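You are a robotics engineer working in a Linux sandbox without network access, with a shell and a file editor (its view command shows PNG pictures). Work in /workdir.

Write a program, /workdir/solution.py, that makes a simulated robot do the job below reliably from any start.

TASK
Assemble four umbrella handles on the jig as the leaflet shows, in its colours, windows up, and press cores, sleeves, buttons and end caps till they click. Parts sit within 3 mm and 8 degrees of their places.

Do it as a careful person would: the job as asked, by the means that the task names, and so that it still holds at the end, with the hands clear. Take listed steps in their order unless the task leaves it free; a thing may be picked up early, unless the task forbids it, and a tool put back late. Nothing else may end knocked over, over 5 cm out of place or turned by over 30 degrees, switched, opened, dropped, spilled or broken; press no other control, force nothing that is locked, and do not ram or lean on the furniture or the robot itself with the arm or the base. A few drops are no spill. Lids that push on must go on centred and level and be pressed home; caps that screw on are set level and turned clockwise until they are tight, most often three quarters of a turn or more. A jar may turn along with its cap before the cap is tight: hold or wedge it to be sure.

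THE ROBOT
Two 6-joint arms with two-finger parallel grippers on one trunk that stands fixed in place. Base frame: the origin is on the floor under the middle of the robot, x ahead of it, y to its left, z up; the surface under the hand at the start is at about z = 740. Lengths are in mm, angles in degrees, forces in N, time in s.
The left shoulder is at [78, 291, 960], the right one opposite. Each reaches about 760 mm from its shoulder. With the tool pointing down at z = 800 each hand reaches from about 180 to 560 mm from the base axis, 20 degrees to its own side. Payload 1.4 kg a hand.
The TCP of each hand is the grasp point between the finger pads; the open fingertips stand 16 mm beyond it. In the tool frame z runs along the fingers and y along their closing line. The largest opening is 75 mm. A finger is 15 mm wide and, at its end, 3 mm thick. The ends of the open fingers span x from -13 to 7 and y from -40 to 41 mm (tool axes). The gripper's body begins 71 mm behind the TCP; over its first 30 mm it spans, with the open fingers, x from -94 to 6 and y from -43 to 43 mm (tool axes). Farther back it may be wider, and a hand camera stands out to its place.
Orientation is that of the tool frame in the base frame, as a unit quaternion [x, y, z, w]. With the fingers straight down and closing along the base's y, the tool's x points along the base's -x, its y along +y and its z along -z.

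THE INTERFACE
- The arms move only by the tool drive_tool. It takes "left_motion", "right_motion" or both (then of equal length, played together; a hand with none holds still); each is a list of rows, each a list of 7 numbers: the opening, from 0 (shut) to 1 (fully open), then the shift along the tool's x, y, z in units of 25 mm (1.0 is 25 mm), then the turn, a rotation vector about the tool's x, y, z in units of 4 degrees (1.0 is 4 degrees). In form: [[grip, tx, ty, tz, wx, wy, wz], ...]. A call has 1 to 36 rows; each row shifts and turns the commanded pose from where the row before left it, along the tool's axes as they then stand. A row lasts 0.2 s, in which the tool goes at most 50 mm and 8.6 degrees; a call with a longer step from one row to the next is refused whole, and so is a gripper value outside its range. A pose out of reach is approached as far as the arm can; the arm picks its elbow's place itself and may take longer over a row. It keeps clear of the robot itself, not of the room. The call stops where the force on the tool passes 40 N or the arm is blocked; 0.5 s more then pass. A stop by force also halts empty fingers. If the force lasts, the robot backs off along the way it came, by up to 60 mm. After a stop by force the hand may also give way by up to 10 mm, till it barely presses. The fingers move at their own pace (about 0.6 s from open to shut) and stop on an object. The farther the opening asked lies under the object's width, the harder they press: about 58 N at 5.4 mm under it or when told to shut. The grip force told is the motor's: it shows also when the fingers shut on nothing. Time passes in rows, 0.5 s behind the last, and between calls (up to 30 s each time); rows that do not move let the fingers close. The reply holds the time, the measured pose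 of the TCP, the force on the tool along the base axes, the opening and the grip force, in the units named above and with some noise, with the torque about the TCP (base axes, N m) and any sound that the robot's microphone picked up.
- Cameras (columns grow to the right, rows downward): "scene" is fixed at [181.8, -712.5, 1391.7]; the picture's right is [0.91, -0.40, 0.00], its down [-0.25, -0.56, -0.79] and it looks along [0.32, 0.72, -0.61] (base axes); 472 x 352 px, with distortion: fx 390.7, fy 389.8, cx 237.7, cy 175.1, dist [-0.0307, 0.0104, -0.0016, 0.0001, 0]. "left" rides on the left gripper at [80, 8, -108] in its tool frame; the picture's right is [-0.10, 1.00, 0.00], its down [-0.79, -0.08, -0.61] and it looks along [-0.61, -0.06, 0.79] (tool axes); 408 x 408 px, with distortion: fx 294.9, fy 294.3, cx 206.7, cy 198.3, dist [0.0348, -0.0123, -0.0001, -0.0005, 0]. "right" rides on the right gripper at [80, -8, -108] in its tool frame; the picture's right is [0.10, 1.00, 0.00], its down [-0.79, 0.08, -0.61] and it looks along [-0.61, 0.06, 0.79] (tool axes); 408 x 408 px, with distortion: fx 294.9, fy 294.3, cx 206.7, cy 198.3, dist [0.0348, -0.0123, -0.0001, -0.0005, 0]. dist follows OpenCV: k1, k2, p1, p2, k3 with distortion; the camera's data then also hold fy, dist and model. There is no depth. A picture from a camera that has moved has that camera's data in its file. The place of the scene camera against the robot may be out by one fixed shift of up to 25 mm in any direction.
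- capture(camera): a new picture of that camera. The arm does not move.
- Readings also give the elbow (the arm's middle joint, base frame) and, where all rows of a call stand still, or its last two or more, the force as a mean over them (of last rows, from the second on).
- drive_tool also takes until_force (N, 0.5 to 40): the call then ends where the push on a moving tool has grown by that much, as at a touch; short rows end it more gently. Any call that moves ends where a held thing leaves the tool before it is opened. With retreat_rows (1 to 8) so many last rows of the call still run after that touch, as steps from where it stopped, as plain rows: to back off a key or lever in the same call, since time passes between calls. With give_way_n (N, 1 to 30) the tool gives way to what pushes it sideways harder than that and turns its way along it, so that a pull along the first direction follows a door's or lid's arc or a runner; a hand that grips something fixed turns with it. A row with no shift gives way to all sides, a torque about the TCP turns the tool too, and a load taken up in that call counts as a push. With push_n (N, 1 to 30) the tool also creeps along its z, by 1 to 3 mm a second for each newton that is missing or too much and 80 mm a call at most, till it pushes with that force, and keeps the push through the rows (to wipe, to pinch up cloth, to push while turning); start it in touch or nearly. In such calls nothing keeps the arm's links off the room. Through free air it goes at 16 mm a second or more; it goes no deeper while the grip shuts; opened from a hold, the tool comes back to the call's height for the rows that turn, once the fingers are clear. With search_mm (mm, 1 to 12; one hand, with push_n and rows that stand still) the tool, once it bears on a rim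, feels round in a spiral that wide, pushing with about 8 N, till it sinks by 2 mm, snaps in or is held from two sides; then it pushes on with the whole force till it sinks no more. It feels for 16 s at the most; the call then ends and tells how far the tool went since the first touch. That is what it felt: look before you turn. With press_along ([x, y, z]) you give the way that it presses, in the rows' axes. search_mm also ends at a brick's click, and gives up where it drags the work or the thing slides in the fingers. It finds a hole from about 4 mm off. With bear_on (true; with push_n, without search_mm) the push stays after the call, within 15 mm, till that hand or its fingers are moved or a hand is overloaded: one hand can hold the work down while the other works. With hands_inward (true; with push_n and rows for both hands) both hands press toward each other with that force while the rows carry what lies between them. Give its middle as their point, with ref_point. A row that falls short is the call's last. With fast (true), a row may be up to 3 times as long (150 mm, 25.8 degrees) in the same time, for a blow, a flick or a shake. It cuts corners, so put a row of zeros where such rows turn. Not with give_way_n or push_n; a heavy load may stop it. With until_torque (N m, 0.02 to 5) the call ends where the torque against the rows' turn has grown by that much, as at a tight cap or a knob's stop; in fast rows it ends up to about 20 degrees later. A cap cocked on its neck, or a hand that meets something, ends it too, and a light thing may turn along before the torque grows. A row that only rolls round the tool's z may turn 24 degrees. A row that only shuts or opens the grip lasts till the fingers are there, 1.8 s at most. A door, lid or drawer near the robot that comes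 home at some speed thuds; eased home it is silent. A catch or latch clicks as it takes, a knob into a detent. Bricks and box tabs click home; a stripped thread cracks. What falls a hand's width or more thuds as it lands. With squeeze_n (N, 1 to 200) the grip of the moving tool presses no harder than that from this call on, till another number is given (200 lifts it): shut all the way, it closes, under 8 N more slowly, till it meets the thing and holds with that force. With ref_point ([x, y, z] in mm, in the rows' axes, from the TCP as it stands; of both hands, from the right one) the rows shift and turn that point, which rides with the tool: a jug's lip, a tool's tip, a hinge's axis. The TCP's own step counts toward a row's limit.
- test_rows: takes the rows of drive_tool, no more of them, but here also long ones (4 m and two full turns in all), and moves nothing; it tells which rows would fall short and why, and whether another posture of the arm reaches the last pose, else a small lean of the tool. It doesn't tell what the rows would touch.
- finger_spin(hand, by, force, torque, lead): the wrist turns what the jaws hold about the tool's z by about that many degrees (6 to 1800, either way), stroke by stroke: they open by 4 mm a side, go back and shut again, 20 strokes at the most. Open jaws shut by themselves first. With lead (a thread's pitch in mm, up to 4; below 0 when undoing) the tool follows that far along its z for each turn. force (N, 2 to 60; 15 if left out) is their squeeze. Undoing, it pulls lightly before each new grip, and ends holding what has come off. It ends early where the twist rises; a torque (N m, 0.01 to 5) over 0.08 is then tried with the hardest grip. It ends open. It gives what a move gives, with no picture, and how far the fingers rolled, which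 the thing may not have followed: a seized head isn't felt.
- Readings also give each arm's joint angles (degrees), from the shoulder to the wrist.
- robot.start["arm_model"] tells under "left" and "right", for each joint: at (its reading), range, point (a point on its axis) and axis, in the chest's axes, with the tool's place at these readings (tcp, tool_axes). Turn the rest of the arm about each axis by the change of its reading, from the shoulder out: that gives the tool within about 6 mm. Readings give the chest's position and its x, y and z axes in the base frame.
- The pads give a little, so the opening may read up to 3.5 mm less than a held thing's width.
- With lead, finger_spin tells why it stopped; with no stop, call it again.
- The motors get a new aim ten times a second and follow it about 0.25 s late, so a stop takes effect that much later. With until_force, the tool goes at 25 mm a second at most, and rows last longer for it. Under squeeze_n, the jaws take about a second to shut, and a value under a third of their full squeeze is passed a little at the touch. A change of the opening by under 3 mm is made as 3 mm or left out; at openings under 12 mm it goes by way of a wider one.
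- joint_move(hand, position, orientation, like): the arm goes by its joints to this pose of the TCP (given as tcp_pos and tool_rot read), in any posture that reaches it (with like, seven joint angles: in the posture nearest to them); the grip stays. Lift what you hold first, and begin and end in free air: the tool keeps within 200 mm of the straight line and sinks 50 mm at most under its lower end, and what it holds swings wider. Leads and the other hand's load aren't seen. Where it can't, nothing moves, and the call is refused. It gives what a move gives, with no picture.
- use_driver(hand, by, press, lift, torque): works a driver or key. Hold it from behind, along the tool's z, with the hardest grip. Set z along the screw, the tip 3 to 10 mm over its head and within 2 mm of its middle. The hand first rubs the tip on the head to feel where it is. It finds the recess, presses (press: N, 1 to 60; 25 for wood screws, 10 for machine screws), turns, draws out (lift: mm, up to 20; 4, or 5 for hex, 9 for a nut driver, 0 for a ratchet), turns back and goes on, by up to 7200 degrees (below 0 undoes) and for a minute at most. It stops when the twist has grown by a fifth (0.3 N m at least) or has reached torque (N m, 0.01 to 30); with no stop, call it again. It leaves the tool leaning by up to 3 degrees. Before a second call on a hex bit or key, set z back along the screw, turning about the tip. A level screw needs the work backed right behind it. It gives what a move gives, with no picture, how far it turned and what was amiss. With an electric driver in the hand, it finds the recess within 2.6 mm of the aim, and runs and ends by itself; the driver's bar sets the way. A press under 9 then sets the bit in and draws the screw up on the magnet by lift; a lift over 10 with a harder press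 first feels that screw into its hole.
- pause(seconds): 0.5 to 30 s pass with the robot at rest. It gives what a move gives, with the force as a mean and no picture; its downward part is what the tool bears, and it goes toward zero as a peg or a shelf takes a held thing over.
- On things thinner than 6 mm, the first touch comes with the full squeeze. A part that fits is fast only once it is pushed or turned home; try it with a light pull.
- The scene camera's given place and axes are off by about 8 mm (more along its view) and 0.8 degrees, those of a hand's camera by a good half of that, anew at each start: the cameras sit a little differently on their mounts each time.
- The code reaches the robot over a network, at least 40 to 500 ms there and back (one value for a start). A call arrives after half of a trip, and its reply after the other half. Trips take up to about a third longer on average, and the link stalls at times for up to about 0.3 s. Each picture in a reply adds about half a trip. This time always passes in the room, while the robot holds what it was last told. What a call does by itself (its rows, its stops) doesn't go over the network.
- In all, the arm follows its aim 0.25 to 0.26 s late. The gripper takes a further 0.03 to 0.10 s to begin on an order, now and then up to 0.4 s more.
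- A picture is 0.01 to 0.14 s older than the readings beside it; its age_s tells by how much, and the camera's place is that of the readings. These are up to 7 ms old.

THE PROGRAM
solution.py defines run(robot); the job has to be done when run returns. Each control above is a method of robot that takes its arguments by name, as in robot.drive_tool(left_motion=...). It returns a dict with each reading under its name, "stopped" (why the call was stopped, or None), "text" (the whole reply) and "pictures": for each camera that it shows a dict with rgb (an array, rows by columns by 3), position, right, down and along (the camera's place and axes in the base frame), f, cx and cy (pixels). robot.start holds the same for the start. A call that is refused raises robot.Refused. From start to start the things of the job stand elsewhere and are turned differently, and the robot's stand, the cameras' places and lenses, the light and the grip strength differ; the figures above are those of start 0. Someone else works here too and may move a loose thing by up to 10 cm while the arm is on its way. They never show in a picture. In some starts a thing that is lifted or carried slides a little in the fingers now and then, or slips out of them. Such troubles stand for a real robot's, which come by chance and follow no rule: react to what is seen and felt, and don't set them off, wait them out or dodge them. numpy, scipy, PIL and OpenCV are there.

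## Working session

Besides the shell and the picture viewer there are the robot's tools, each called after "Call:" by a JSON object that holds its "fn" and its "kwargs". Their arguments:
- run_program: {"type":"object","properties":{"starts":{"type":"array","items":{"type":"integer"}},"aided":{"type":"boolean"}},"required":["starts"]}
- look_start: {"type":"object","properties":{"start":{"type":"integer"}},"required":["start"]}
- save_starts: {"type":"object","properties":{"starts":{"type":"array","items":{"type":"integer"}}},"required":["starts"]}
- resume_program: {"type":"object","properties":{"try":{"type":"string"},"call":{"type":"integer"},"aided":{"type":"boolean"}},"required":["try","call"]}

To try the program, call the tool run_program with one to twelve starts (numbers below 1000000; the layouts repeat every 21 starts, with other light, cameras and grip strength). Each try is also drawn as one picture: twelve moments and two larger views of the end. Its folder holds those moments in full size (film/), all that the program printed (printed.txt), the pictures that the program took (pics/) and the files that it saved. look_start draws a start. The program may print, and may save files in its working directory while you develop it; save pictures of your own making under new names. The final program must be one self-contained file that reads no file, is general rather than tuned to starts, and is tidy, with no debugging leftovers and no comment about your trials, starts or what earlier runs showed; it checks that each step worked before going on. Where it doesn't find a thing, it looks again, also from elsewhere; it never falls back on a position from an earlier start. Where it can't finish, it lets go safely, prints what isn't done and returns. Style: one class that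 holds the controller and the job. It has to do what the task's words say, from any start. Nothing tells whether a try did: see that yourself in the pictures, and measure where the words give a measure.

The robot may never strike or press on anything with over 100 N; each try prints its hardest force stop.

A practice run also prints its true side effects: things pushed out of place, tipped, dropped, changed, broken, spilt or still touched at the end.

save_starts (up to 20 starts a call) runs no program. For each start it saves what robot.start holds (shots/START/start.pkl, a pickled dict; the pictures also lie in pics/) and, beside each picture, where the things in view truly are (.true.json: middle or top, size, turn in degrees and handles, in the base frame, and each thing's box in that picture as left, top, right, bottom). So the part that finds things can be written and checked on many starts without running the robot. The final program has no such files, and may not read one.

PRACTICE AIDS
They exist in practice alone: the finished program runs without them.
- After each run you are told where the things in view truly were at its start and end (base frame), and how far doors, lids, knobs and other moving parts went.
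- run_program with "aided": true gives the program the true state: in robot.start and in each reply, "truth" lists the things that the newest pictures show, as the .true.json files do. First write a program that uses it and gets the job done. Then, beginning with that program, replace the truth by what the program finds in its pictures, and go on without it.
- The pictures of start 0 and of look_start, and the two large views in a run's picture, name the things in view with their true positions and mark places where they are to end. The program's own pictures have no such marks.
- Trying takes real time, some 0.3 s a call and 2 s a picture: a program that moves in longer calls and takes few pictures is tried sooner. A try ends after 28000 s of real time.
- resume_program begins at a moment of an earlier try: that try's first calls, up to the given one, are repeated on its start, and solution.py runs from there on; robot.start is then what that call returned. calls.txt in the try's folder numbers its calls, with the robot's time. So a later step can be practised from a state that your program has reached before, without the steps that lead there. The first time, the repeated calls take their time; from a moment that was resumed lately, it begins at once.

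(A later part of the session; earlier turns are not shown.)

```bash
cd /workdir && wc -l src/*.py dev/*.py && cat build.py && cat src/a_geom.py src/d_job.py
```

```text
   119 src/a_geom.py
   356 src/b_vision.py
   210 src/c_models.py
   286 src/d_job.py
   142 src/e_move.py
   185 src/f_find.py
   109 src/g_plan.py
   242 src/h_handle.py
   108 src/i_job.py
    50 dev/armcal.py
    62 dev/cal2.py
    58 dev/cal3.py
    48 dev/dv.py
    98 dev/ex.py
    38 dev/exp.py
    48 dev/fing.py
    23 dev/jigfit.py
    37 dev/kin.py
     7 dev/lg.py
    39 dev/mock.py
    33 dev/models.py
  1757 dev/prog.py
    36 dev/replay.py
    20 dev/show.py
    40 dev/sv.py
   158 dev/vis.py
    20 dev/vis0.py
  4329 total
import glob,sys
src=''.join(open(f).read() for f in sorted(glob.glob('/workdir/src/[a-z]_*.py')))
open('/workdir/dev/prog.py','w').write(src.rstrip()+'\n')
if 'final' in sys.argv: open('/workdir/solution.py','w').write(src.rstrip()+'\n')
"""Assembles four umbrella handles on the jig: cores, catches, sleeves, buttons, end caps.

Lengths are in mm and angles in degrees.  A pose is a 4 x 4 matrix.  The frame of the jig and of
every part has x along the pegs toward the jig's wall and z up, as the part sits when assembled.
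"""
from contextlib import suppress
from functools import partial
from itertools import product
from types import SimpleNamespace as Record

import cv2
import numpy as np
from numpy.linalg import inv, norm
from scipy.spatial import ConvexHull
from scipy.spatial.transform import Rotation

# ---------------------------------------------------------------------------------- poses


def frame(rotation=None, position=(0, 0, 0)):
    pose = np.eye(4)
    pose[:3, 3] = position
    if rotation is not None:
        pose[:3, :3] = rotation
    return pose


def twist(vector):
    """The pose for a shift (three numbers) and a rotation vector (three more)."""
    return frame(cv2.Rodrigues(np.radians(np.array(vector[3:], float)))[0], vector[:3])


def untwist(pose):
    return np.r_[pose[:3, 3], Rotation.from_matrix(pose[:3, :3]).as_rotvec(degrees=True)]


def shift(x=0., y=0., z=0.):
    return frame(position=(x, y, z))


def turn(axis, angle):
    return twist(np.r_[0, 0, 0, np.eye(3)['xyz'.index(axis)] * angle])


def apply(pose, points):
    """Points under a pose, or under each of a stack of poses."""
    moved = np.asarray(points, float) @ np.swapaxes(pose[..., :3, :3], -1, -2)
    return moved + (pose[:3, 3] if pose.ndim == 2 else pose[..., None, :3, 3])


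def unit(vectors):
    return vectors / (norm(vectors, axis=-1, keepdims=True) + 1e-12)


def skew(v):
    return np.array([[0, -v[2], v[1]], [v[2], 0, -v[0]], [-v[1], v[0], 0]])


def adjoint(pose):
    """Takes a small twist about the axes of `pose` to the same twist in its parent frame."""
    rotation = pose[:3, :3]
    return np.block([[rotation, np.radians(skew(pose[:3, 3]) @ rotation)], [np.zeros((3, 3)), rotation]])


def spread(shifts, turns):
    """The covariance of a twist with these standard deviations."""
    return np.diag(np.r_[np.broadcast_to(shifts, 3), np.broadcast_to(turns, 3)].astype(float) ** 2)


# ---------------------------------------------------------------------------------- arms

MIRROR = {'right': np.ones((4, 4)), 'left': np.outer([1, -1, 1, 1], [1, -1, 1, 1])}
AXES = np.array([[0, 0, 1], [0, 1, 0], [0, 1, 0], [0, 1, 0], [1, 0, 0], [0, 1, 0]], float)
PIVOTS = np.array([[60, -300, 960], [80, -300, 960], [80, -300, 1224], [20, -300, 1469],
                   [20, -300, 1543], [20, -300, 1543]], float)
TOOL_AT_ZERO = frame([[1, 0, 0], [0, 0, 1], [0, -1, 0]], (64, -133.7, 1543))
LOWEST_JOINTS = np.array([-70, -60, 36, -84, 20, -113])
HIGHEST_JOINTS = np.array([100, 110, 168, 84, 160, 113])
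DOWN = turn('y', 180)


def forward(hand, joints):
    """The tool's pose, and its twist (in its own axes) for a degree of each joint."""
    pose, axes, pivots = np.eye(4), [], []
    for axis, pivot, angle in zip(AXES, PIVOTS, joints):
        axes.append(pose[:3, :3] @ axis)
        pivots.append(apply(pose, pivot))
        rotation = cv2.Rodrigues(axis * np.radians(angle))[0]
        pose = pose @ frame(rotation, pivot - rotation @ pivot)
    pose = pose @ TOOL_AT_ZERO
    shifts = np.radians(np.cross(axes, pose[:3, 3] - pivots)) @ pose[:3, :3]
    signs = MIRROR[hand][0, :3]
    jacobian = np.c_[shifts * signs, np.array(axes) @ pose[:3, :3] * signs * signs[1]].T
    return pose * MIRROR[hand], jacobian


def inverse(hand, poses):
    """The joint angles for tool poses, and how many degrees they stay inside their limits."""
    poses = poses * MIRROR[hand]
    x, y, z, tip = (poses[..., :3, i] for i in range(4))
    wrist = tip - 44 * x - 166.3 * z - PIVOTS[0]
    heading = np.arctan2(wrist[..., 1], wrist[..., 0])
    across = np.stack([-np.sin(heading), np.cos(heading), 0 * heading], -1)
    slope = np.arctan2(np.cos(heading) * z[..., 0] + np.sin(heading) * z[..., 1], z[..., 2])
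    slope = (slope + np.pi / 2) % (2 * np.pi) - np.pi / 2
    out = np.hypot(wrist[..., 0], wrist[..., 1]) - 20 - 74 * np.sin(slope)
    up = wrist[..., 2] - 74 * np.cos(slope)
    upper, fore, kink = 264, np.hypot(60, 245), np.arctan2(60, 245)
    stretch = (out ** 2 + up ** 2 - upper ** 2 - fore ** 2) / (2 * upper * fore)
    bend = np.arccos(np.clip(stretch, -1, .96))
    shoulder = np.arctan2(out, up) - np.arctan2(fore * np.sin(bend), upper + fore * np.cos(bend))
    joints = np.degrees(np.stack([
        heading, shoulder, bend + kink, slope - shoulder - bend - kink,
        np.arccos(np.clip((across * z).sum(-1), -1, 1)),
        np.arctan2((across * x).sum(-1), (across * y).sum(-1))], -1))
    room = np.minimum(joints - LOWEST_JOINTS, HIGHEST_JOINTS - joints).min(-1)
    return joints, room - 60 * np.maximum(stretch - .96, 0)


# ---------------------------------------------------------------------------------- the robot

HANDS = ('left', 'right')
STIFFNESS = np.array([80., 80, 80, 10, 10, 10])                     # N m per radian
FRICTION = np.array([[.42, 1.3, .65, .65, .7, .6], [-.42, -1.4, -1.2, -.85, -.6, -.55]])   # degrees of lag, each way
STEP_LAG = np.array([[.2, .98, .48, .3, .41, .32], [-.2, -1.25, -.85, -.48, -.34, -.28]])  # the same after a small step
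STEP_GAIN = np.array([.33, .4, .17, .2, .18, .17])                  # more lag for each degree of a step
KICK = np.array([.1, .4, .3, .5, .5, .5])                           # the brief extra lead that frees a joint
FLEX = np.array([.3, .1, .07, .08, .15, .13])                       # the share of a lag that the motors don't read
SLACK = np.array([.14, .07, .1, .15, .15, .15])                     # what no calibration foretells, in degrees
SLACK_TRAVEL = np.array([.8, 8, 8, 8, 4, 4])                        # the travel that renews it
SCATTER = np.array([.06, .14, .18, .13, .09, .09])                  # by how much a small step misses
MOST_LAG = 27.5                                                     # beyond this the arm counts as blocked
MOST_FORCE = 35.
SAFE_HEIGHT = 826.
TRUNK_EDGE = np.array([161., 834])                                  # x and z of the upper front edge of the robot's stand
OFFSET, PLAY, BASE, TOOL = (slice(6 * i, 6 * i + 6) for i in range(4))
JIG = slice(48, 54)
JIG_GUESS = shift(500, 70, PEG_HEIGHT)
PLATE = plain([block(-74, 0, -160, 160, -42, -33.8)])
SWEEP = ((230, -28, 930, -12, 0), (230, 15, 930, -12, 0), (230, 50, 930, -12, 0), (370, 38, 940, 0, 0), (470, 26, 950, 18, 0),
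         (470, 4, 950, 18, 0), (370, 8, 940, 0, 0), (370, -22, 940, 0, 0), (470, -18, 950, 18, 0), (435, -20, 885, 0, 90),
         (330, 0, 930, 0, 0))
ASIDES = np.array(list(product(np.arange(-4, 4.1, .25), repeat=2)))
OUTLOOKS = [turn('z', yaw) @ turn('y', -pitch) @ DOWN @ turn('z', roll)
            for yaw in range(-90, 91, 15) for pitch in range(-25, 46, 10) for roll in range(-90, 91, 45)]
CELLS = np.stack(np.meshgrid(np.arange(170, 725, 3.), np.arange(-560, 650, 3.), [TABLE + 5], indexing='ij'), -1)[:, :, 0]


def base_of(hand):
    return shift(60, 300 if hand == 'left' else -300, 920)


def around(hand, radius, bearing, height, pitch=0., roll=0.):
    """A tool pose by its distance from the arm's base, its bearing toward the arm's own side and its lean outward."""
    pose = shift(60, -300, height) @ turn('z', -bearing) @ shift(radius) @ turn('y', -pitch) @ DOWN @ turn('z', -roll)
    return pose * MIRROR[hand]


def flex(lag):
    return (FLEX - .04) * np.clip(lag, 1.1 * FRICTION[1], 1.1 * FRICTION[0]) + .04 * lag


def sag(joints):
    return np.multiply.outer(.75 * np.sin(np.radians(joints[..., 1:4].sum(-1))), np.eye(6)[3])


class Assembler:
    """The controller of both arms, and the job."""

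    def __init__(self, robot):
        self.robot, self.clicks, self.sweeps, self.chance = robot, 0, 0, np.random.default_rng(0)
        self.blanks, self.failures = [], []
        self.errors, self.doubt = np.zeros(54), np.zeros((54, 54))
        self.doubt[JIG, JIG] = spread([50, 80, .5], [.05, .05, 8])
        self.work, self.kinds, self.things, self.fixtures, self.arms = jig_shape(), part_kinds(), [], [], {}
        for index, hand in enumerate(HANDS):
            self.arms[hand] = Record(span=slice(24 * index, 24 * index + 24), opening=75., step_lag=STEP_LAG.copy(),
                                     table=np.float32([5.14, .08, .21]), held=None, grip=None, adrift=True,
                                     joints=np.delete(robot.start[hand + '_joint angles'], 2))
            self.doubt[self.arms[hand].span, self.arms[hand].span] = self.first_doubt(hand)
        self.read(robot.start)
        for hand, arm in self.arms.items():
            arm.command = arm.joints.copy()
            arm.mount = inv(forward(hand, arm.joints)[0]) @ self.camera_reading(robot.start['pictures'][hand])
            arm.camera = arm.mount

    # ------------------------------------------------------------------------------ where the hands truly are

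    @staticmethod
    def first_doubt(hand):
        """The covariance of an arm's errors: they turn the tool much more than they shift it."""
        doubt = np.diag(np.r_[.5, .6, .7, 2.5, 2, 3, SLACK, 4, 4, 3, .25, .25, .01, .7, .5, 1.2, .25, .3, .2] ** 2)
        pose, jacobian = forward(hand, np.array([20., 35, 80, 60, 90, 20]))
        mix = np.eye(24)
        mix[12:15, 3] = -pose[:3, :3] @ jacobian[:3, 3]
        return mix @ doubt @ mix.T

    def tool(self, hand, sensitivity=False):
        """The tool's true pose, as far as it is known; also its twist for each of the arm's errors, if asked."""
        arm = self.arms[hand]
        errors = self.errors[arm.span]
        links = arm.joints + errors[OFFSET] + errors[PLAY] + sag(arm.joints) - flex(arm.command - arm.joints)
        pose, jacobian = forward(hand, links)
        pose = base_of(hand) @ twist(errors[BASE]) @ inv(base_of(hand)) @ pose @ twist(errors[TOOL])
        if sensitivity:
            return pose, np.c_[jacobian, jacobian, adjoint(inv(pose) @ base_of(hand)), np.eye(6)]
        return pose

    def angles(self, hand, poses):
        """The angles that the motors would read, but for their flex, at true tool poses; and the room to the limits."""
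        errors = self.errors[self.arms[hand].span]
        base = base_of(hand) @ twist(errors[BASE]) @ inv(base_of(hand))
        links, room = inverse(hand, inv(base) @ poses @ inv(twist(errors[TOOL])))
        return links - errors[OFFSET] - errors[PLAY] - sag(links), room

    @property
    def jig(self):
        return JIG_GUESS @ twist(self.errors[JIG])

    def note_joints(self, hand, joints):
        arm = self.arms[hand]
        keep = np.ones(len(self.errors))
        keep[arm.span][PLAY] = np.exp(-np.maximum(np.abs(joints - arm.joints) - .08, 0) / SLACK_TRAVEL)
        fresh = np.zeros(len(self.errors))
        fresh[arm.span][PLAY] = SLACK ** 2
        self.errors *= keep
        self.doubt = self.doubt * np.outer(keep, keep) + np.diag(fresh * (1 - keep ** 2))
        arm.joints = joints

    def listen(self, reply):
        self.clicks += 'snap' in str(reply.get('heard'))
        return reply

    def read(self, reply):
        self.reply = self.listen(reply)
        for hand, arm in self.arms.items():
            joints = np.delete(reply[hand + '_joint angles'], 2)
            pose, jacobian = forward(hand, joints)
            miss = apply(inv(pose), reply[hand + '_tcp_pos'])
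            joints += jacobian[:3].T @ np.linalg.solve(jacobian[:3] @ jacobian[:3].T + 2 * np.eye(3), miss)
            self.note_joints(hand, joints)
            arm.gap = reply[hand + '_finger_gap']
        return reply

    # ------------------------------------------------------------------------------ looking

    @staticmethod
    def camera_reading(picture):
        axes = np.c_[picture['right'], picture['down'], picture['along']]
        return frame(Rotation.from_matrix(axes).as_matrix(), picture['position'])

    def look(self, hand):
        """A new picture from a hand's camera, with what is needed to place it later."""
        arm = self.arms[hand]
        picture = self.listen(self.robot.capture(camera=hand))['pictures'][hand]
        self.note_joints(hand, inverse(hand, self.camera_reading(picture) @ inv(arm.mount))[0])
        view = prepare(picture, arm.table)
        view.hand, view.joints, view.command, view.gap = hand, arm.joints, arm.command, arm.gap
        self.place_view(view)
        return view

    def place_view(self, view):
        arm = self.arms[view.hand]
        now = arm.joints, arm.command
        arm.joints, arm.command = view.joints, view.command
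        tool, view.sensitivity = self.tool(view.hand, True)
        arm.joints, arm.command = now
        view.pose = tool @ arm.camera
        fingers = combine([(inv(arm.camera), finger_shape(view.gap))])
        view.blockers, view.free = fingers.planes, ~cover(view, fingers.solids, 3)

    def calibrate_camera(self, hand, views):
        """Finds where the camera sits on its hand from the fingers in its pictures."""
        arm, fingers = self.arms[hand], finger_shape(views[0].gap)
        nominal = inv(arm.mount)
        doubt = adjoint(arm.mount) @ spread([3, 3, 5.5], .35) @ adjoint(arm.mount).T
        views = [sharpen(prepare(view.lens, arm.table)) for view in views]
        pose = max((fit(view, fingers, nominal, doubt * 3, reach=24, start=shift(z=depth) @ nominal)
                    for view in views[:3] for depth in (-9, -3, 3, 9)), key=lambda result: result.support).pose
        for _ in range(2):
            results = [fit(view, fingers, pose, spread(3, 1), widths=(1.4, 1)) for view in views]
            information = sum(result.information for result in results) * 4 / len(views)
            pull = sum(result.information @ untwist(inv(pose) @ result.pose) for result in results) * 4 / len(views)
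            pose = pose @ twist(np.linalg.solve(information + inv(doubt), pull + inv(doubt) @ untwist(inv(pose) @ nominal)))
        arm.camera = inv(pose)

    def balance_colours(self, hand, views):
        """Takes the commonest pale yellow on the table's plane for the table's tone in this camera."""
        grid, tones = np.array(list(product(range(230, 640, 12), range(-450, 560, 12), [TABLE]))), []
        for view in views:
            points = apply(inv(view.pose), grid)
            pixels = project(view.lens, points)
            seen = (points[:, 2] > 50) & (pixels > 0).all(1) & (pixels < view.rgb.shape[0]).all(1)
            tones.append(sample(view.tone, pixels[None])[0][seen])
        tones = np.vstack(tones)
        tones = tones[(tones[:, 0] > -.4) & (norm(tones[:, 1:], axis=1) < .15)]
        middle = np.median(tones, axis=0)
        for _ in range(4):
            middle = np.median(tones[norm(tones[:, 1:] - middle[1:], axis=1) < .05], axis=0)
        self.arms[hand].table += middle
        for view in views:
            vars(view).update(vars(prepare(view.lens, self.arms[hand].table)))
            self.place_view(view)

    def find_jig(self, view):
        """Looks for the jig by the coloured labels on its wall; tells whether it was found."""
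        self.note_joints(view.hand, view.joints)
        self.place_view(view)
        pose, slopes = self.expect_jig(view)
        doubt = slopes @ self.doubt @ slopes.T + spread(.5, .2)
        marks = []
        for y, colour, area in zip(PEGS, ('red', 'blue', 'pink', 'teal'), (60, 200, 200, 200)):
            for blob in blobs(view, patches(view, colour), PEG_HEIGHT + 14, .3 * area, 2 * area):
                if np.abs(blob.place - apply(self.jig, (0, y, 0))).max() < 170:
                    marks.append(((9.2, y, 14), blob.pixel, blob.place))
        pairs = [(a, b) for a, b in product(marks, marks)
                 if a[0][1] > b[0][1] and norm((a[2] - b[2]) / (a[0][1] - b[0][1]) - (0, 1, 0)) < .4]
        best, sharp = None, sharpen(view)
        for group in sorted(pairs, key=lambda pair: pair[1][0][1] - pair[0][0][1])[:8] + [(mark,) for mark in marks[:6]]:
            points, pixels = (np.array([mark[i] for mark in group]) for i in (0, 1))
            for roll in (0, -4, 4):
                start = pin(view, pose @ turn('x', roll), doubt, points, pixels)
                result = fit(sharp, self.work, pose, 2 * doubt, reach=5, widths=(5, 4, 3, 2, 1.4, 1, 1), start=start)
                if result.support > 80 and (best is None or result.quality > best.quality):
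                    best = result
            if best and best.quality > .72:
                break
        self.last = best
        if best is None or best.quality < .58:
            return False
        self.learn(view, best)
        return True

    def expect_jig(self, view):
        """Where the jig should be in a view, and how that depends on the errors."""
        pose = inv(view.pose) @ self.jig
        slopes = np.zeros((6, len(self.errors)))
        slopes[:, self.arms[view.hand].span] = -adjoint(inv(self.arms[view.hand].camera @ pose)) @ view.sensitivity
        slopes[:, JIG] = np.eye(6)
        return pose, slopes

    def learn(self, view, result):
        """Corrects the arm's errors and the jig's place by a fit of the jig."""
        pose, slopes = self.expect_jig(view)
        noise = inv(result.information + 1e-4 * np.eye(6)) + spread(.1, .03)
        gain = self.doubt @ slopes.T @ inv(slopes @ self.doubt @ slopes.T + noise)
        self.errors = self.errors + gain @ untwist(inv(pose) @ result.pose)
        self.doubt = self.doubt - gain @ slopes @ self.doubt
        self.doubt = (self.doubt + self.doubt.T) / 2
        self.place_view(view)

    def sight_jig(self, view, blockers=None):
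        """Measures the jig in a view and learns from it; tells whether that worked."""
        pose, slopes = self.expect_jig(view)
        doubt = slopes @ self.doubt @ slopes.T * 3 + spread(.3, .1)
        edges = visible(view, pose, self.work, blockers)[0]
        if len(edges) < 60:
            return False
        jacobian = outline(view, pose, edges)[2]
        reach = min(40., 1.5 * np.sqrt(np.percentile(np.einsum('ij,jk,ik->i', jacobian, doubt, jacobian), 80)))
        result = fit(sharpen(view), self.work, pose, doubt, blockers, reach, (5, 4, 3, 2, 1.4, 1) if reach > 12 else (2.5, 2, 1.4, 1))
        self.last = result
        if result.quality < (.55 if reach > 12 else .4):
            return False
        self.learn(view, result)
        return True

    # ------------------------------------------------------------------------------ motors

    def rows(self, hand, commands):
        """The rows of drive_tool that take an arm's command through (joint angles, pace) pairs."""
        arm, rows = self.arms[hand], []
        pose = forward(hand, arm.command)[0]
        for goal, pace in commands:
            for count in range(1, 200):
                poses = [pose] + [forward(hand, q)[0] for q in np.linspace(arm.command, goal, count + 1)[1:]]
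                steps = np.array([untwist(inv(a) @ b) for a, b in zip(poses, poses[1:])]) / [25, 25, 25, 4, 4, 4]
                if norm(steps.reshape(-1, 3), axis=1).max() < 1.95 * pace:
                    break
            rows += [[arm.opening / 75, *step] for step in steps.tolist()]
            pose, arm.command = poses[-1], np.array(goal)
        return rows

    def drive(self, commands, rest=0, **options):
        """Plays joint commands, given for each hand that moves; tells why it stopped, if it did."""
        rows = {hand: self.rows(hand, goals) for hand, goals in commands.items()}
        count = max(map(len, rows.values())) + rest
        for hand in rows:
            rows[hand] += [[self.arms[hand].opening / 75] + [0.] * 6] * (count - len(rows[hand]))
        for first in range(0, count, 36):
            motions = {hand + '_motion': rows[hand][first:first + 36] for hand in rows}
            reply = self.read(self.robot.drive_tool(**motions, **options))
            if reply['stopped'] or 'out of reach' in reply['text']:
                for hand in rows:
                    self.arms[hand].command, self.arms[hand].adrift = self.arms[hand].joints.copy(), True
                return reply['stopped'] or 'out of reach'
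        return None

    def take_command(self, hand, joints):
        """Goes to joint angles in free air, which also makes them the known command."""
        arm, pose = self.arms[hand], forward(hand, joints)[0]
        quaternion = Rotation.from_matrix(pose[:3, :3]).as_quat()
        reply = self.read(self.robot.joint_move(hand=hand, position=pose[:3, 3].tolist(), orientation=quaternion.tolist()))
        arm.adrift = bool(reply['stopped'])
        arm.command = arm.joints.copy() if arm.adrift else np.array(joints)
```

```bash
cd /workdir && cat src/c_models.py
```

```text
# ---------------------------------------------------------------------------------- the things

TABLE, PEG_HEIGHT, PITCH = 740., 781.8, 80.
PEGS = PITCH * np.array([1.5, .5, -.5, -1.5])
SLEEVES = ('black', 'blue', 'pink', 'teal')
BUTTONS = ('red', 'white', 'black', 'yellow')


def finger_shape(gap):
    """The fingers' edges, and the hand as it hides things from its camera, in the tool's frame."""
    edges, solids = [], [block(-94, 7, -48, 48, -100, -64), block(-94, 7, -gap / 2 - 33, gap / 2 + 33, -72, -63.5)]
    for side in (-1, 1):
        def corners(*points):
            return [(x, side * (gap / 2 + y), z) for x, y, z in points]
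        edges.append(path(corners((5.85, 2.83, 15.7), (6.05, 7.45, -11.17), (6.2, 17.88, -36.47)), step=2))
        edges.append(line(*corners((5.8, .1, 15.76), (5.8, 1.7, 15.76)), step=.5))
        if gap > 40:
            edges.append(path(corners((4, 0, 15.9), (-5, 0, 15.9), (-17.24, .04, 2.5), (-28.97, .8, -10.6),
                                      (-43.2, 1.8, -26.2))))
        for cuts in (((16, -5, 2.8), (-11, -29.5, 7.5)), ((-11, -29.5, 7.5), (-56, -78, 28), (-64, -94, 28))):
            solids.append(np.array(corners(*[(x, y, z) for z, back, thick in cuts for x in (back, 6) for y in (0, thick)])))
    return shape(edges, solids)


def jig_shape(half=159.49, thick=17.33, top=13.95, plate=-33.85, front=-74.15, lx=9.20, lh=5.77, lw=13.72, ih=3.54, iw=4.87,
              collar=8.94, cl=13.95, pin=4.88, pl=24.31, er=3.65, sy=149.54, s1=-64.00, s2=-12.82, sr=4.28):
    edges = [line((x, -half, z), (x, half, z), step=7, weight=weight)
             for x, z, weight in ((0, top, .5), (thick, top, .5), (front, plate, .5), (0, plate, .2))]
    solids = [block(0, thick, -half, half, plate, top), block(front, thick, -half, half, plate - 8, plate)]
    for side in (-1, 1):
        y = side * half
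        edges.append(path([(thick, y, top), (0, y, top), (0, y, plate), (front, y, plate)], step=4))
        for x in (s1, s2):
            screw = arc(plate, sr, side * sy, x, count=10, weight=.5)
            edges.append(screw[:, [2, 1, 0, 5, 4, 3, 6, 7]])
    for y in PEGS:
        edges += [rectangle(lx - lh, lx + lh, y - lw, y + lw, top), rectangle(lx - ih, lx + ih, y - iw, y + iw, top),
                  flanks((-cl, y, 0), (0, y, 0), collar, step=3.3), flanks((-pl, y, 0), (-cl, y, 0), pin, step=3.3),
                  arc(-cl, collar, y, count=14, weight=.5), arc(-pl, er, y, count=8, weight=.5)]
        solids += [drum(-cl, 0, collar, y), drum(-pl, -cl, pin, y)]
    return shape(edges, solids)


def core_shape(front=26.46, back=-1.96, radius=16.76, stem=5.68, tail=-26.46, flat=11.81, f0=2.45, f1=21.36, fw=12.64, s0=7.84, s1=16.07,
               sw=12.35, rim=16.37, brim=16.66):
    edges = [flanks((back, 0, 0), (front - 1, 0, 0), radius, step=2), flanks((tail, 0, 0), (back, 0, 0), stem, step=2),
             arc(front, rim), arc(back, brim), arc(tail, stem, start=-80, end=80, count=7, weight=.6),
             rectangle(s0, s1, -sw, sw, flat, step=2, weight=.7), rectangle(f0, f1, -fw, fw, flat, step=2, weight=.4)]
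    body = drum(f0, f1, radius)
    body[:, 2] = np.minimum(body[:, 2], flat)
    return shape(edges, [body, drum(back, f0, radius), drum(f1, front, rim), drum(tail, back, stem)])


def sleeve_shape(front=42., back=-35.6, radius=18.85, rim=19.45, brim=19.15, boss=8.55, tail=-42., w0=17.25, w1=35.5, ww=6.8,
                 bulge=19.75):
    angle, sill = np.degrees(np.arcsin(ww / radius)), np.sqrt(radius ** 2 - ww ** 2)
    edges = [flanks((back + 2, 0, 0), (front - 1, 0, 0), bulge, step=3.5), arc(front, rim), arc(back, brim, weight=.6),
             arc(tail, boss, count=20, weight=.6), flanks((tail, 0, 0), (back, 0, 0), boss, weight=.6)]
    edges += [arc(x, radius, start=-.7 * angle, end=.7 * angle, count=8) for x in (w0, w1)]
    edges += [line((w0 + 2, y, sill), (w1 - 2, y, sill), step=1.3) for y in (-ww, ww)]
    return shape(edges, [drum(back, front, brim), drum(tail, back, boss)])


def cap_shape(front=6.5, back=-5.8, radius=20., rim=19.8, brim=19.):
    edges = [flanks((back + 1, 0, 0), (front, 0, 0), radius, step=1.5), arc(front, rim, count=48), arc(back, brim, count=48)]
    return shape(edges, [np.vstack([drum(front, front, rim), drum(back, back, brim)])])


def rounded_square(half, low, high, lower, upper):
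    """Corners (y, z) of a square whose lower and upper corners are rounded."""
    corners = []
    for y, z, radius, start in ((half, high, upper, 0), (half, low, lower, 90), (-half, low, lower, 180), (-half, high, upper, 270)):
        centre = np.array([y, z]) - radius * np.sign([y, z])
        corners += [centre + radius * np.array([np.sin(a), np.cos(a)]) for a in np.radians(start + np.arange(4) * 30)]
    return np.array(corners + corners[:1])


def catch_shape(thick=3.27, half=11.3, low=-12.86, high=11.8, lower=8.38, upper=5.94, ih=7.56, il=-9.58, iu=8.72, ir=4.92, hx=8.63, hy=6.32,
                top=11.34, under=9.97, rib=12.7):
    outer, inner = rounded_square(half, low, high, lower, upper), rounded_square(ih, il, iu, ir, 2)
    edges = [path([(x, y, z) for y, z in ring[:-1]], step=2.2, weight=weight)
             for x in (-thick, thick) for ring, weight in ((outer, 1), (inner, .6))]
    edges += [line((-hx, y, rib), (hx, y, rib), step=1.8) for y in (-hy, hy)] + [rectangle(-hx, hx, -hy, hy, under, step=1.8, weight=.7)]
    edges += [line((x, 1.8 - hy, top), (x, hy - 1.8, top), step=1.3, weight=.7) for x in (-hx, hx)]
    solids = [np.array([(x, y, z) for x in (-thick, thick) for y, z in (*outer[i:i + 3], *inner[i:i + 3])]) for i in range(0, 16, 2)]
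    return shape(edges, solids + [block(-hx, hx, -hy, hy, under, top)])


def button_shape(hx=8.16, hy=5.58, hz=4.15, radius=1.4):
    inner = np.array([hx, hy, hz]) - radius
    corners = block(*np.c_[-inner, inner].ravel())
    edges = [flanks(a, b, radius, step=1.3) for a, b in product(corners, corners) if (a < b).sum() == (a != b).sum() == 1]
    box = inner + .8 * radius
    return shape(edges, [block(*np.c_[-box, box].ravel())])


def tray_shape():
    """The holder with two rails; its frame is in the middle of its plate's top."""
    edges = [rectangle(-42.2, 42.2, -121.5, 121.5, 0, step=8), block_edges(13.5, 37.7, -113.5, 113.5, 0, 7.8, step=8)]
    edges += [line((x, -113.5, z), (x, 113.5, z), step=8)
              for x, z in ((-29.4, 0), (-29.4, 12.5), (-24.3, 12.5), (-16.4, 12.5), (-11.6, 12.5), (-11.6, 0))]
    return shape(edges, [block(-42.2, 42.2, -121.5, 121.5, -10, 0), block(13.5, 37.7, -113.5, 113.5, 0, 7.8),
                         block(-29.4, -11.6, -113.5, 113.5, 0, 12.5)])


def hand_points(gap):
    """Points on the hand's skin, in the tool's frame: fingers, body, wrist and camera; one set for each gap."""
    return SKIN[:, :3] + np.multiply.outer(gap / 2, SKIN[:, 3:] * (0, 1, 0))


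SKIN = np.array(
    [(x, side * y, z, side)
     for z, back, thick in ((16, -5, 2.8), (12, -9, 3.5), (7, -13.5, 4.4), (1, -18.5, 5.4), (-7, -26, 6.8), (-16, -34, 9.5),
                            (-26, -43, 13.7), (-38, -57, 18.5), (-54, -78, 23))
     for x in np.linspace(back, 6.2, 3 if z > 10 else 5) for side in (-1, 1) for y in (0, thick)]
    + list(product((-94, -69, -44, -19, 7), (-46, -23, 0, 23, 46), (-68,), (0,)))
    + list(product((-94, -44, 7), (-46, 46), (-101,), (0,))) + list(product((-80, -8), (-32, 0, 32), (-135, -175), (0,)))
    + [(x, y, z, 0) for x, z in ((62, -86), (96, -112), (112, -136), (35, -112)) for y in (-32, -11, 11, 32)], float)


def grasp_set(rows, symmetries):
    """Grasps from rows of the tool's pose on the part, the part's width there and a cost."""
    poses, widths, costs = map(np.array, zip(*rows))
    return Record(poses=poses, widths=widths, costs=costs, symmetries=symmetries)


def round_grasps(station, width, best_pitch):
    """Grasps across a round part; the last entry of a row tells whether it can go on the jig so."""
    for lean, pitch, flip in product(range(-180, 180, 10), range(-24, 61, 6), (0, 180)):
        pose = shift(station) @ turn('x', lean) @ turn('z', flip) @ turn('y', -pitch) @ DOWN @ shift(3.55, 0, -7)
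        yield pose, width, ((pitch - best_pitch) / 22) ** 2, abs(lean) <= 30 and not flip


def pinch(rotation, point):
    """The tool's pose that puts the middle of the fingertips' lower edge at a point, and no corner below it."""
    slope = np.clip(-rotation[2, 0] / .35, -1, 1)
    position = point - apply(rotation, (.5 + 2.5 * slope, 0, 15 - 1.5 * abs(slope)))
    position[2] = point[2] - apply(rotation, [(-5, 0, 16), (6, 0, 16)])[:, 2].min()
    return shift(*position) @ rotation


def small_grasps(level, sides):
    """Grasps of a catch or button: across y from above for the jig, and across any of the sides to move it."""
    for pitch in range(-20, 56, 5):
        yield pinch(turn('y', -pitch) @ DOWN, np.array([0, 0, level])), sides[0][1], ((pitch - 10) / 25) ** 2, True
    for (base, width), angle, flip, bite, aside in product(sides, range(-180, 180, 6), (0, 180), (6, 3.5, 1), (0, -3, 3)):
        pose = base @ turn('z', flip) @ turn('y', -angle) @ DOWN @ shift(aside - .5, 0, bite - 16)
        yield pose, width, (6 - bite) ** 2 / 25 + aside ** 2 / 8, False


def rough_grasps(model, pose):
    """Grasps that aren't square with a small part at a pose, for tight places."""
    turns = inv(frame(pose[:3, :3])) @ np.array([turn('z', yaw) @ turn('y', -pitch) @ turn('x', side) @ DOWN for yaw in range(-120, 121, 10)
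                                                 for pitch in range(-18, 49, 6) for side in range(-30, 31, 10)])
    x, y, z = np.moveaxis(apply(inv(turns), np.vstack(model.solids + [model.edges[::3, :3]])), -1, 0)
    for bite, aside in product((6, 4, 2, 0, -3, -6), (0, -3, 3, -6, 6)):
        def between(margin):
            return (z < bite + margin) & (x - aside < 5.5 + margin) & (x - aside > -5.5 - margin - .9 * (bite - z))
        low, high = (side * np.where(between(3), side * y, -20).max(1) for side in (-1, 1))
        share, span = between(-1.5).mean(1), sum(np.where(between(-1.5), side * y, -20).max(1) for side in (-1, 1))
        for row in np.flatnonzero((share > .2) & (span > .75 * (high - low))):
            cost = 5 + 6 * max(0, .55 - share[row]) + aside ** 2 / 20
            yield turns[row] @ shift(aside - .5, (low[row] + high[row]) / 2, bite - 16), high[row] - low[row], cost


def kind(name, model, grasps, seat, symmetries, rests, tilts=(), leaning=(), patch=None, **facts):
    """A kind of part.

    It goes to its seat (from the peg's root) along `way`, nose first.  It is clear of its mate
    `clear` before the seat, meets it `entry` before the seat and is let go `short` before it.
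    It lies turned by one of `rests`, or `leaning` on a rail; let go at one of `tilts`, it rights itself.
    """
    def grounded(turns):
        return [shift(z=-apply(rotation, np.vstack(model.solids))[:, 2].min()) @ rotation for rotation in turns]

    rows = list(grasps)
    return Record(name=name, shape=model, seat=np.array(seat), grasps=grasp_set([row[:3] for row in rows], symmetries),
                  fitting=grasp_set([row[:3] for row in rows if row[3]], symmetries),
                  rests=grounded([np.eye(4), *rests]), leaning=grounded(leaning), tilts=grounded([np.eye(4), *tilts]),
                  patch=patch or model.solids, middle=patch[0].mean(0) if patch else np.zeros(3), **facts)


def part_kinds():
    """The kinds of parts in the leaflet's order."""
    same, half = np.eye(4), turn('z', 180)
    pushed = dict(way=np.array([1., 0, 0]), round=True, short=0., contrast=(1., 1.), play=(1.2, 1.2), rests=[],
                  tolerance=(2, .5, .5, 2, 1.5, 1.5))
    dropped = dict(way=np.array([0., 0, -1]), round=False, aside=(0, 0), lift=0.)
    catch_sides = [(same, 22.5), (shift(z=10) @ turn('z', 90), 17.2)]
    button_sides = [(same, 11.2), (turn('z', 90), 16.3), (turn('x', 90), 8.4)]
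    kinds = [
        kind('core', core_shape(), round_grasps(9, 33.2, 30), (-41.8, 0, 0), nose=26.5, clear=20, entry=9, aside=(0, .5), lift=0.,
             colours=['black'] * 4, area=(700, 2200), symmetries=[same], **pushed),
        kind('catch', catch_shape(), small_grasps(-1., catch_sides), (-29.85, 0, 4.2), nose=13, clear=32, entry=21.3, short=10.5,
             play=(.75, 2), tolerance=(.4, .9, 1.5, 3, 2, 1.5), contrast=(.7, 2.5), colours=['beige'] * 4, area=(90, 750),
             symmetries=[same, half], rests=[turn('y', 77), turn('x', 90)],
             tilts=[turn(axis, side * angle) for axis, angle in (('x', 15), ('y', 6)) for side in (-1, 1)], **dropped),
        kind('sleeve', sleeve_shape(), round_grasps(-4, 39.3, 14), (-55.6, 0, 0), nose=42, clear=62, entry=30.2, aside=(0, 1.4),
             lift=1.2, colours=SLEEVES, area=(1300, 4300), symmetries=[same], **pushed),
        kind('button', button_shape(), small_grasps(-.3, button_sides), (-29.5, 0, 21), nose=4.2, clear=16, entry=2.8, short=0.,
             play=(1, 1), tolerance=(.5, .5, 1.2, 3, 3, 1.5), contrast=(.6, 3), colours=BUTTONS, area=(55, 400),
             symmetries=[same, half, turn('x', 180), turn('y', 180)], rests=[turn('x', 90), turn('y', 90)],
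             leaning=[turn('x', 40), turn('y', 25), turn('y', 50)],
             tilts=[turn(axis, side * 22) for axis in 'xy' for side in (-1, 1)], **dropped),
        kind('cap', cap_shape(), round_grasps(-.5, 40, 30), (-97.8, 0, 0), nose=6.5, clear=20, entry=6.5, aside=(0, .75), lift=0.,
             colours=['white'] * 4, area=(130, 800), symmetries=[turn('x', roll) for roll in range(-30, 31, 10)],
             patch=[np.vstack([arc(x, 20, start=-52, end=52, count=7)[:, :3] for x in (-4, 6)])], **pushed)]
    return {entry.name: entry for entry in kinds}
```

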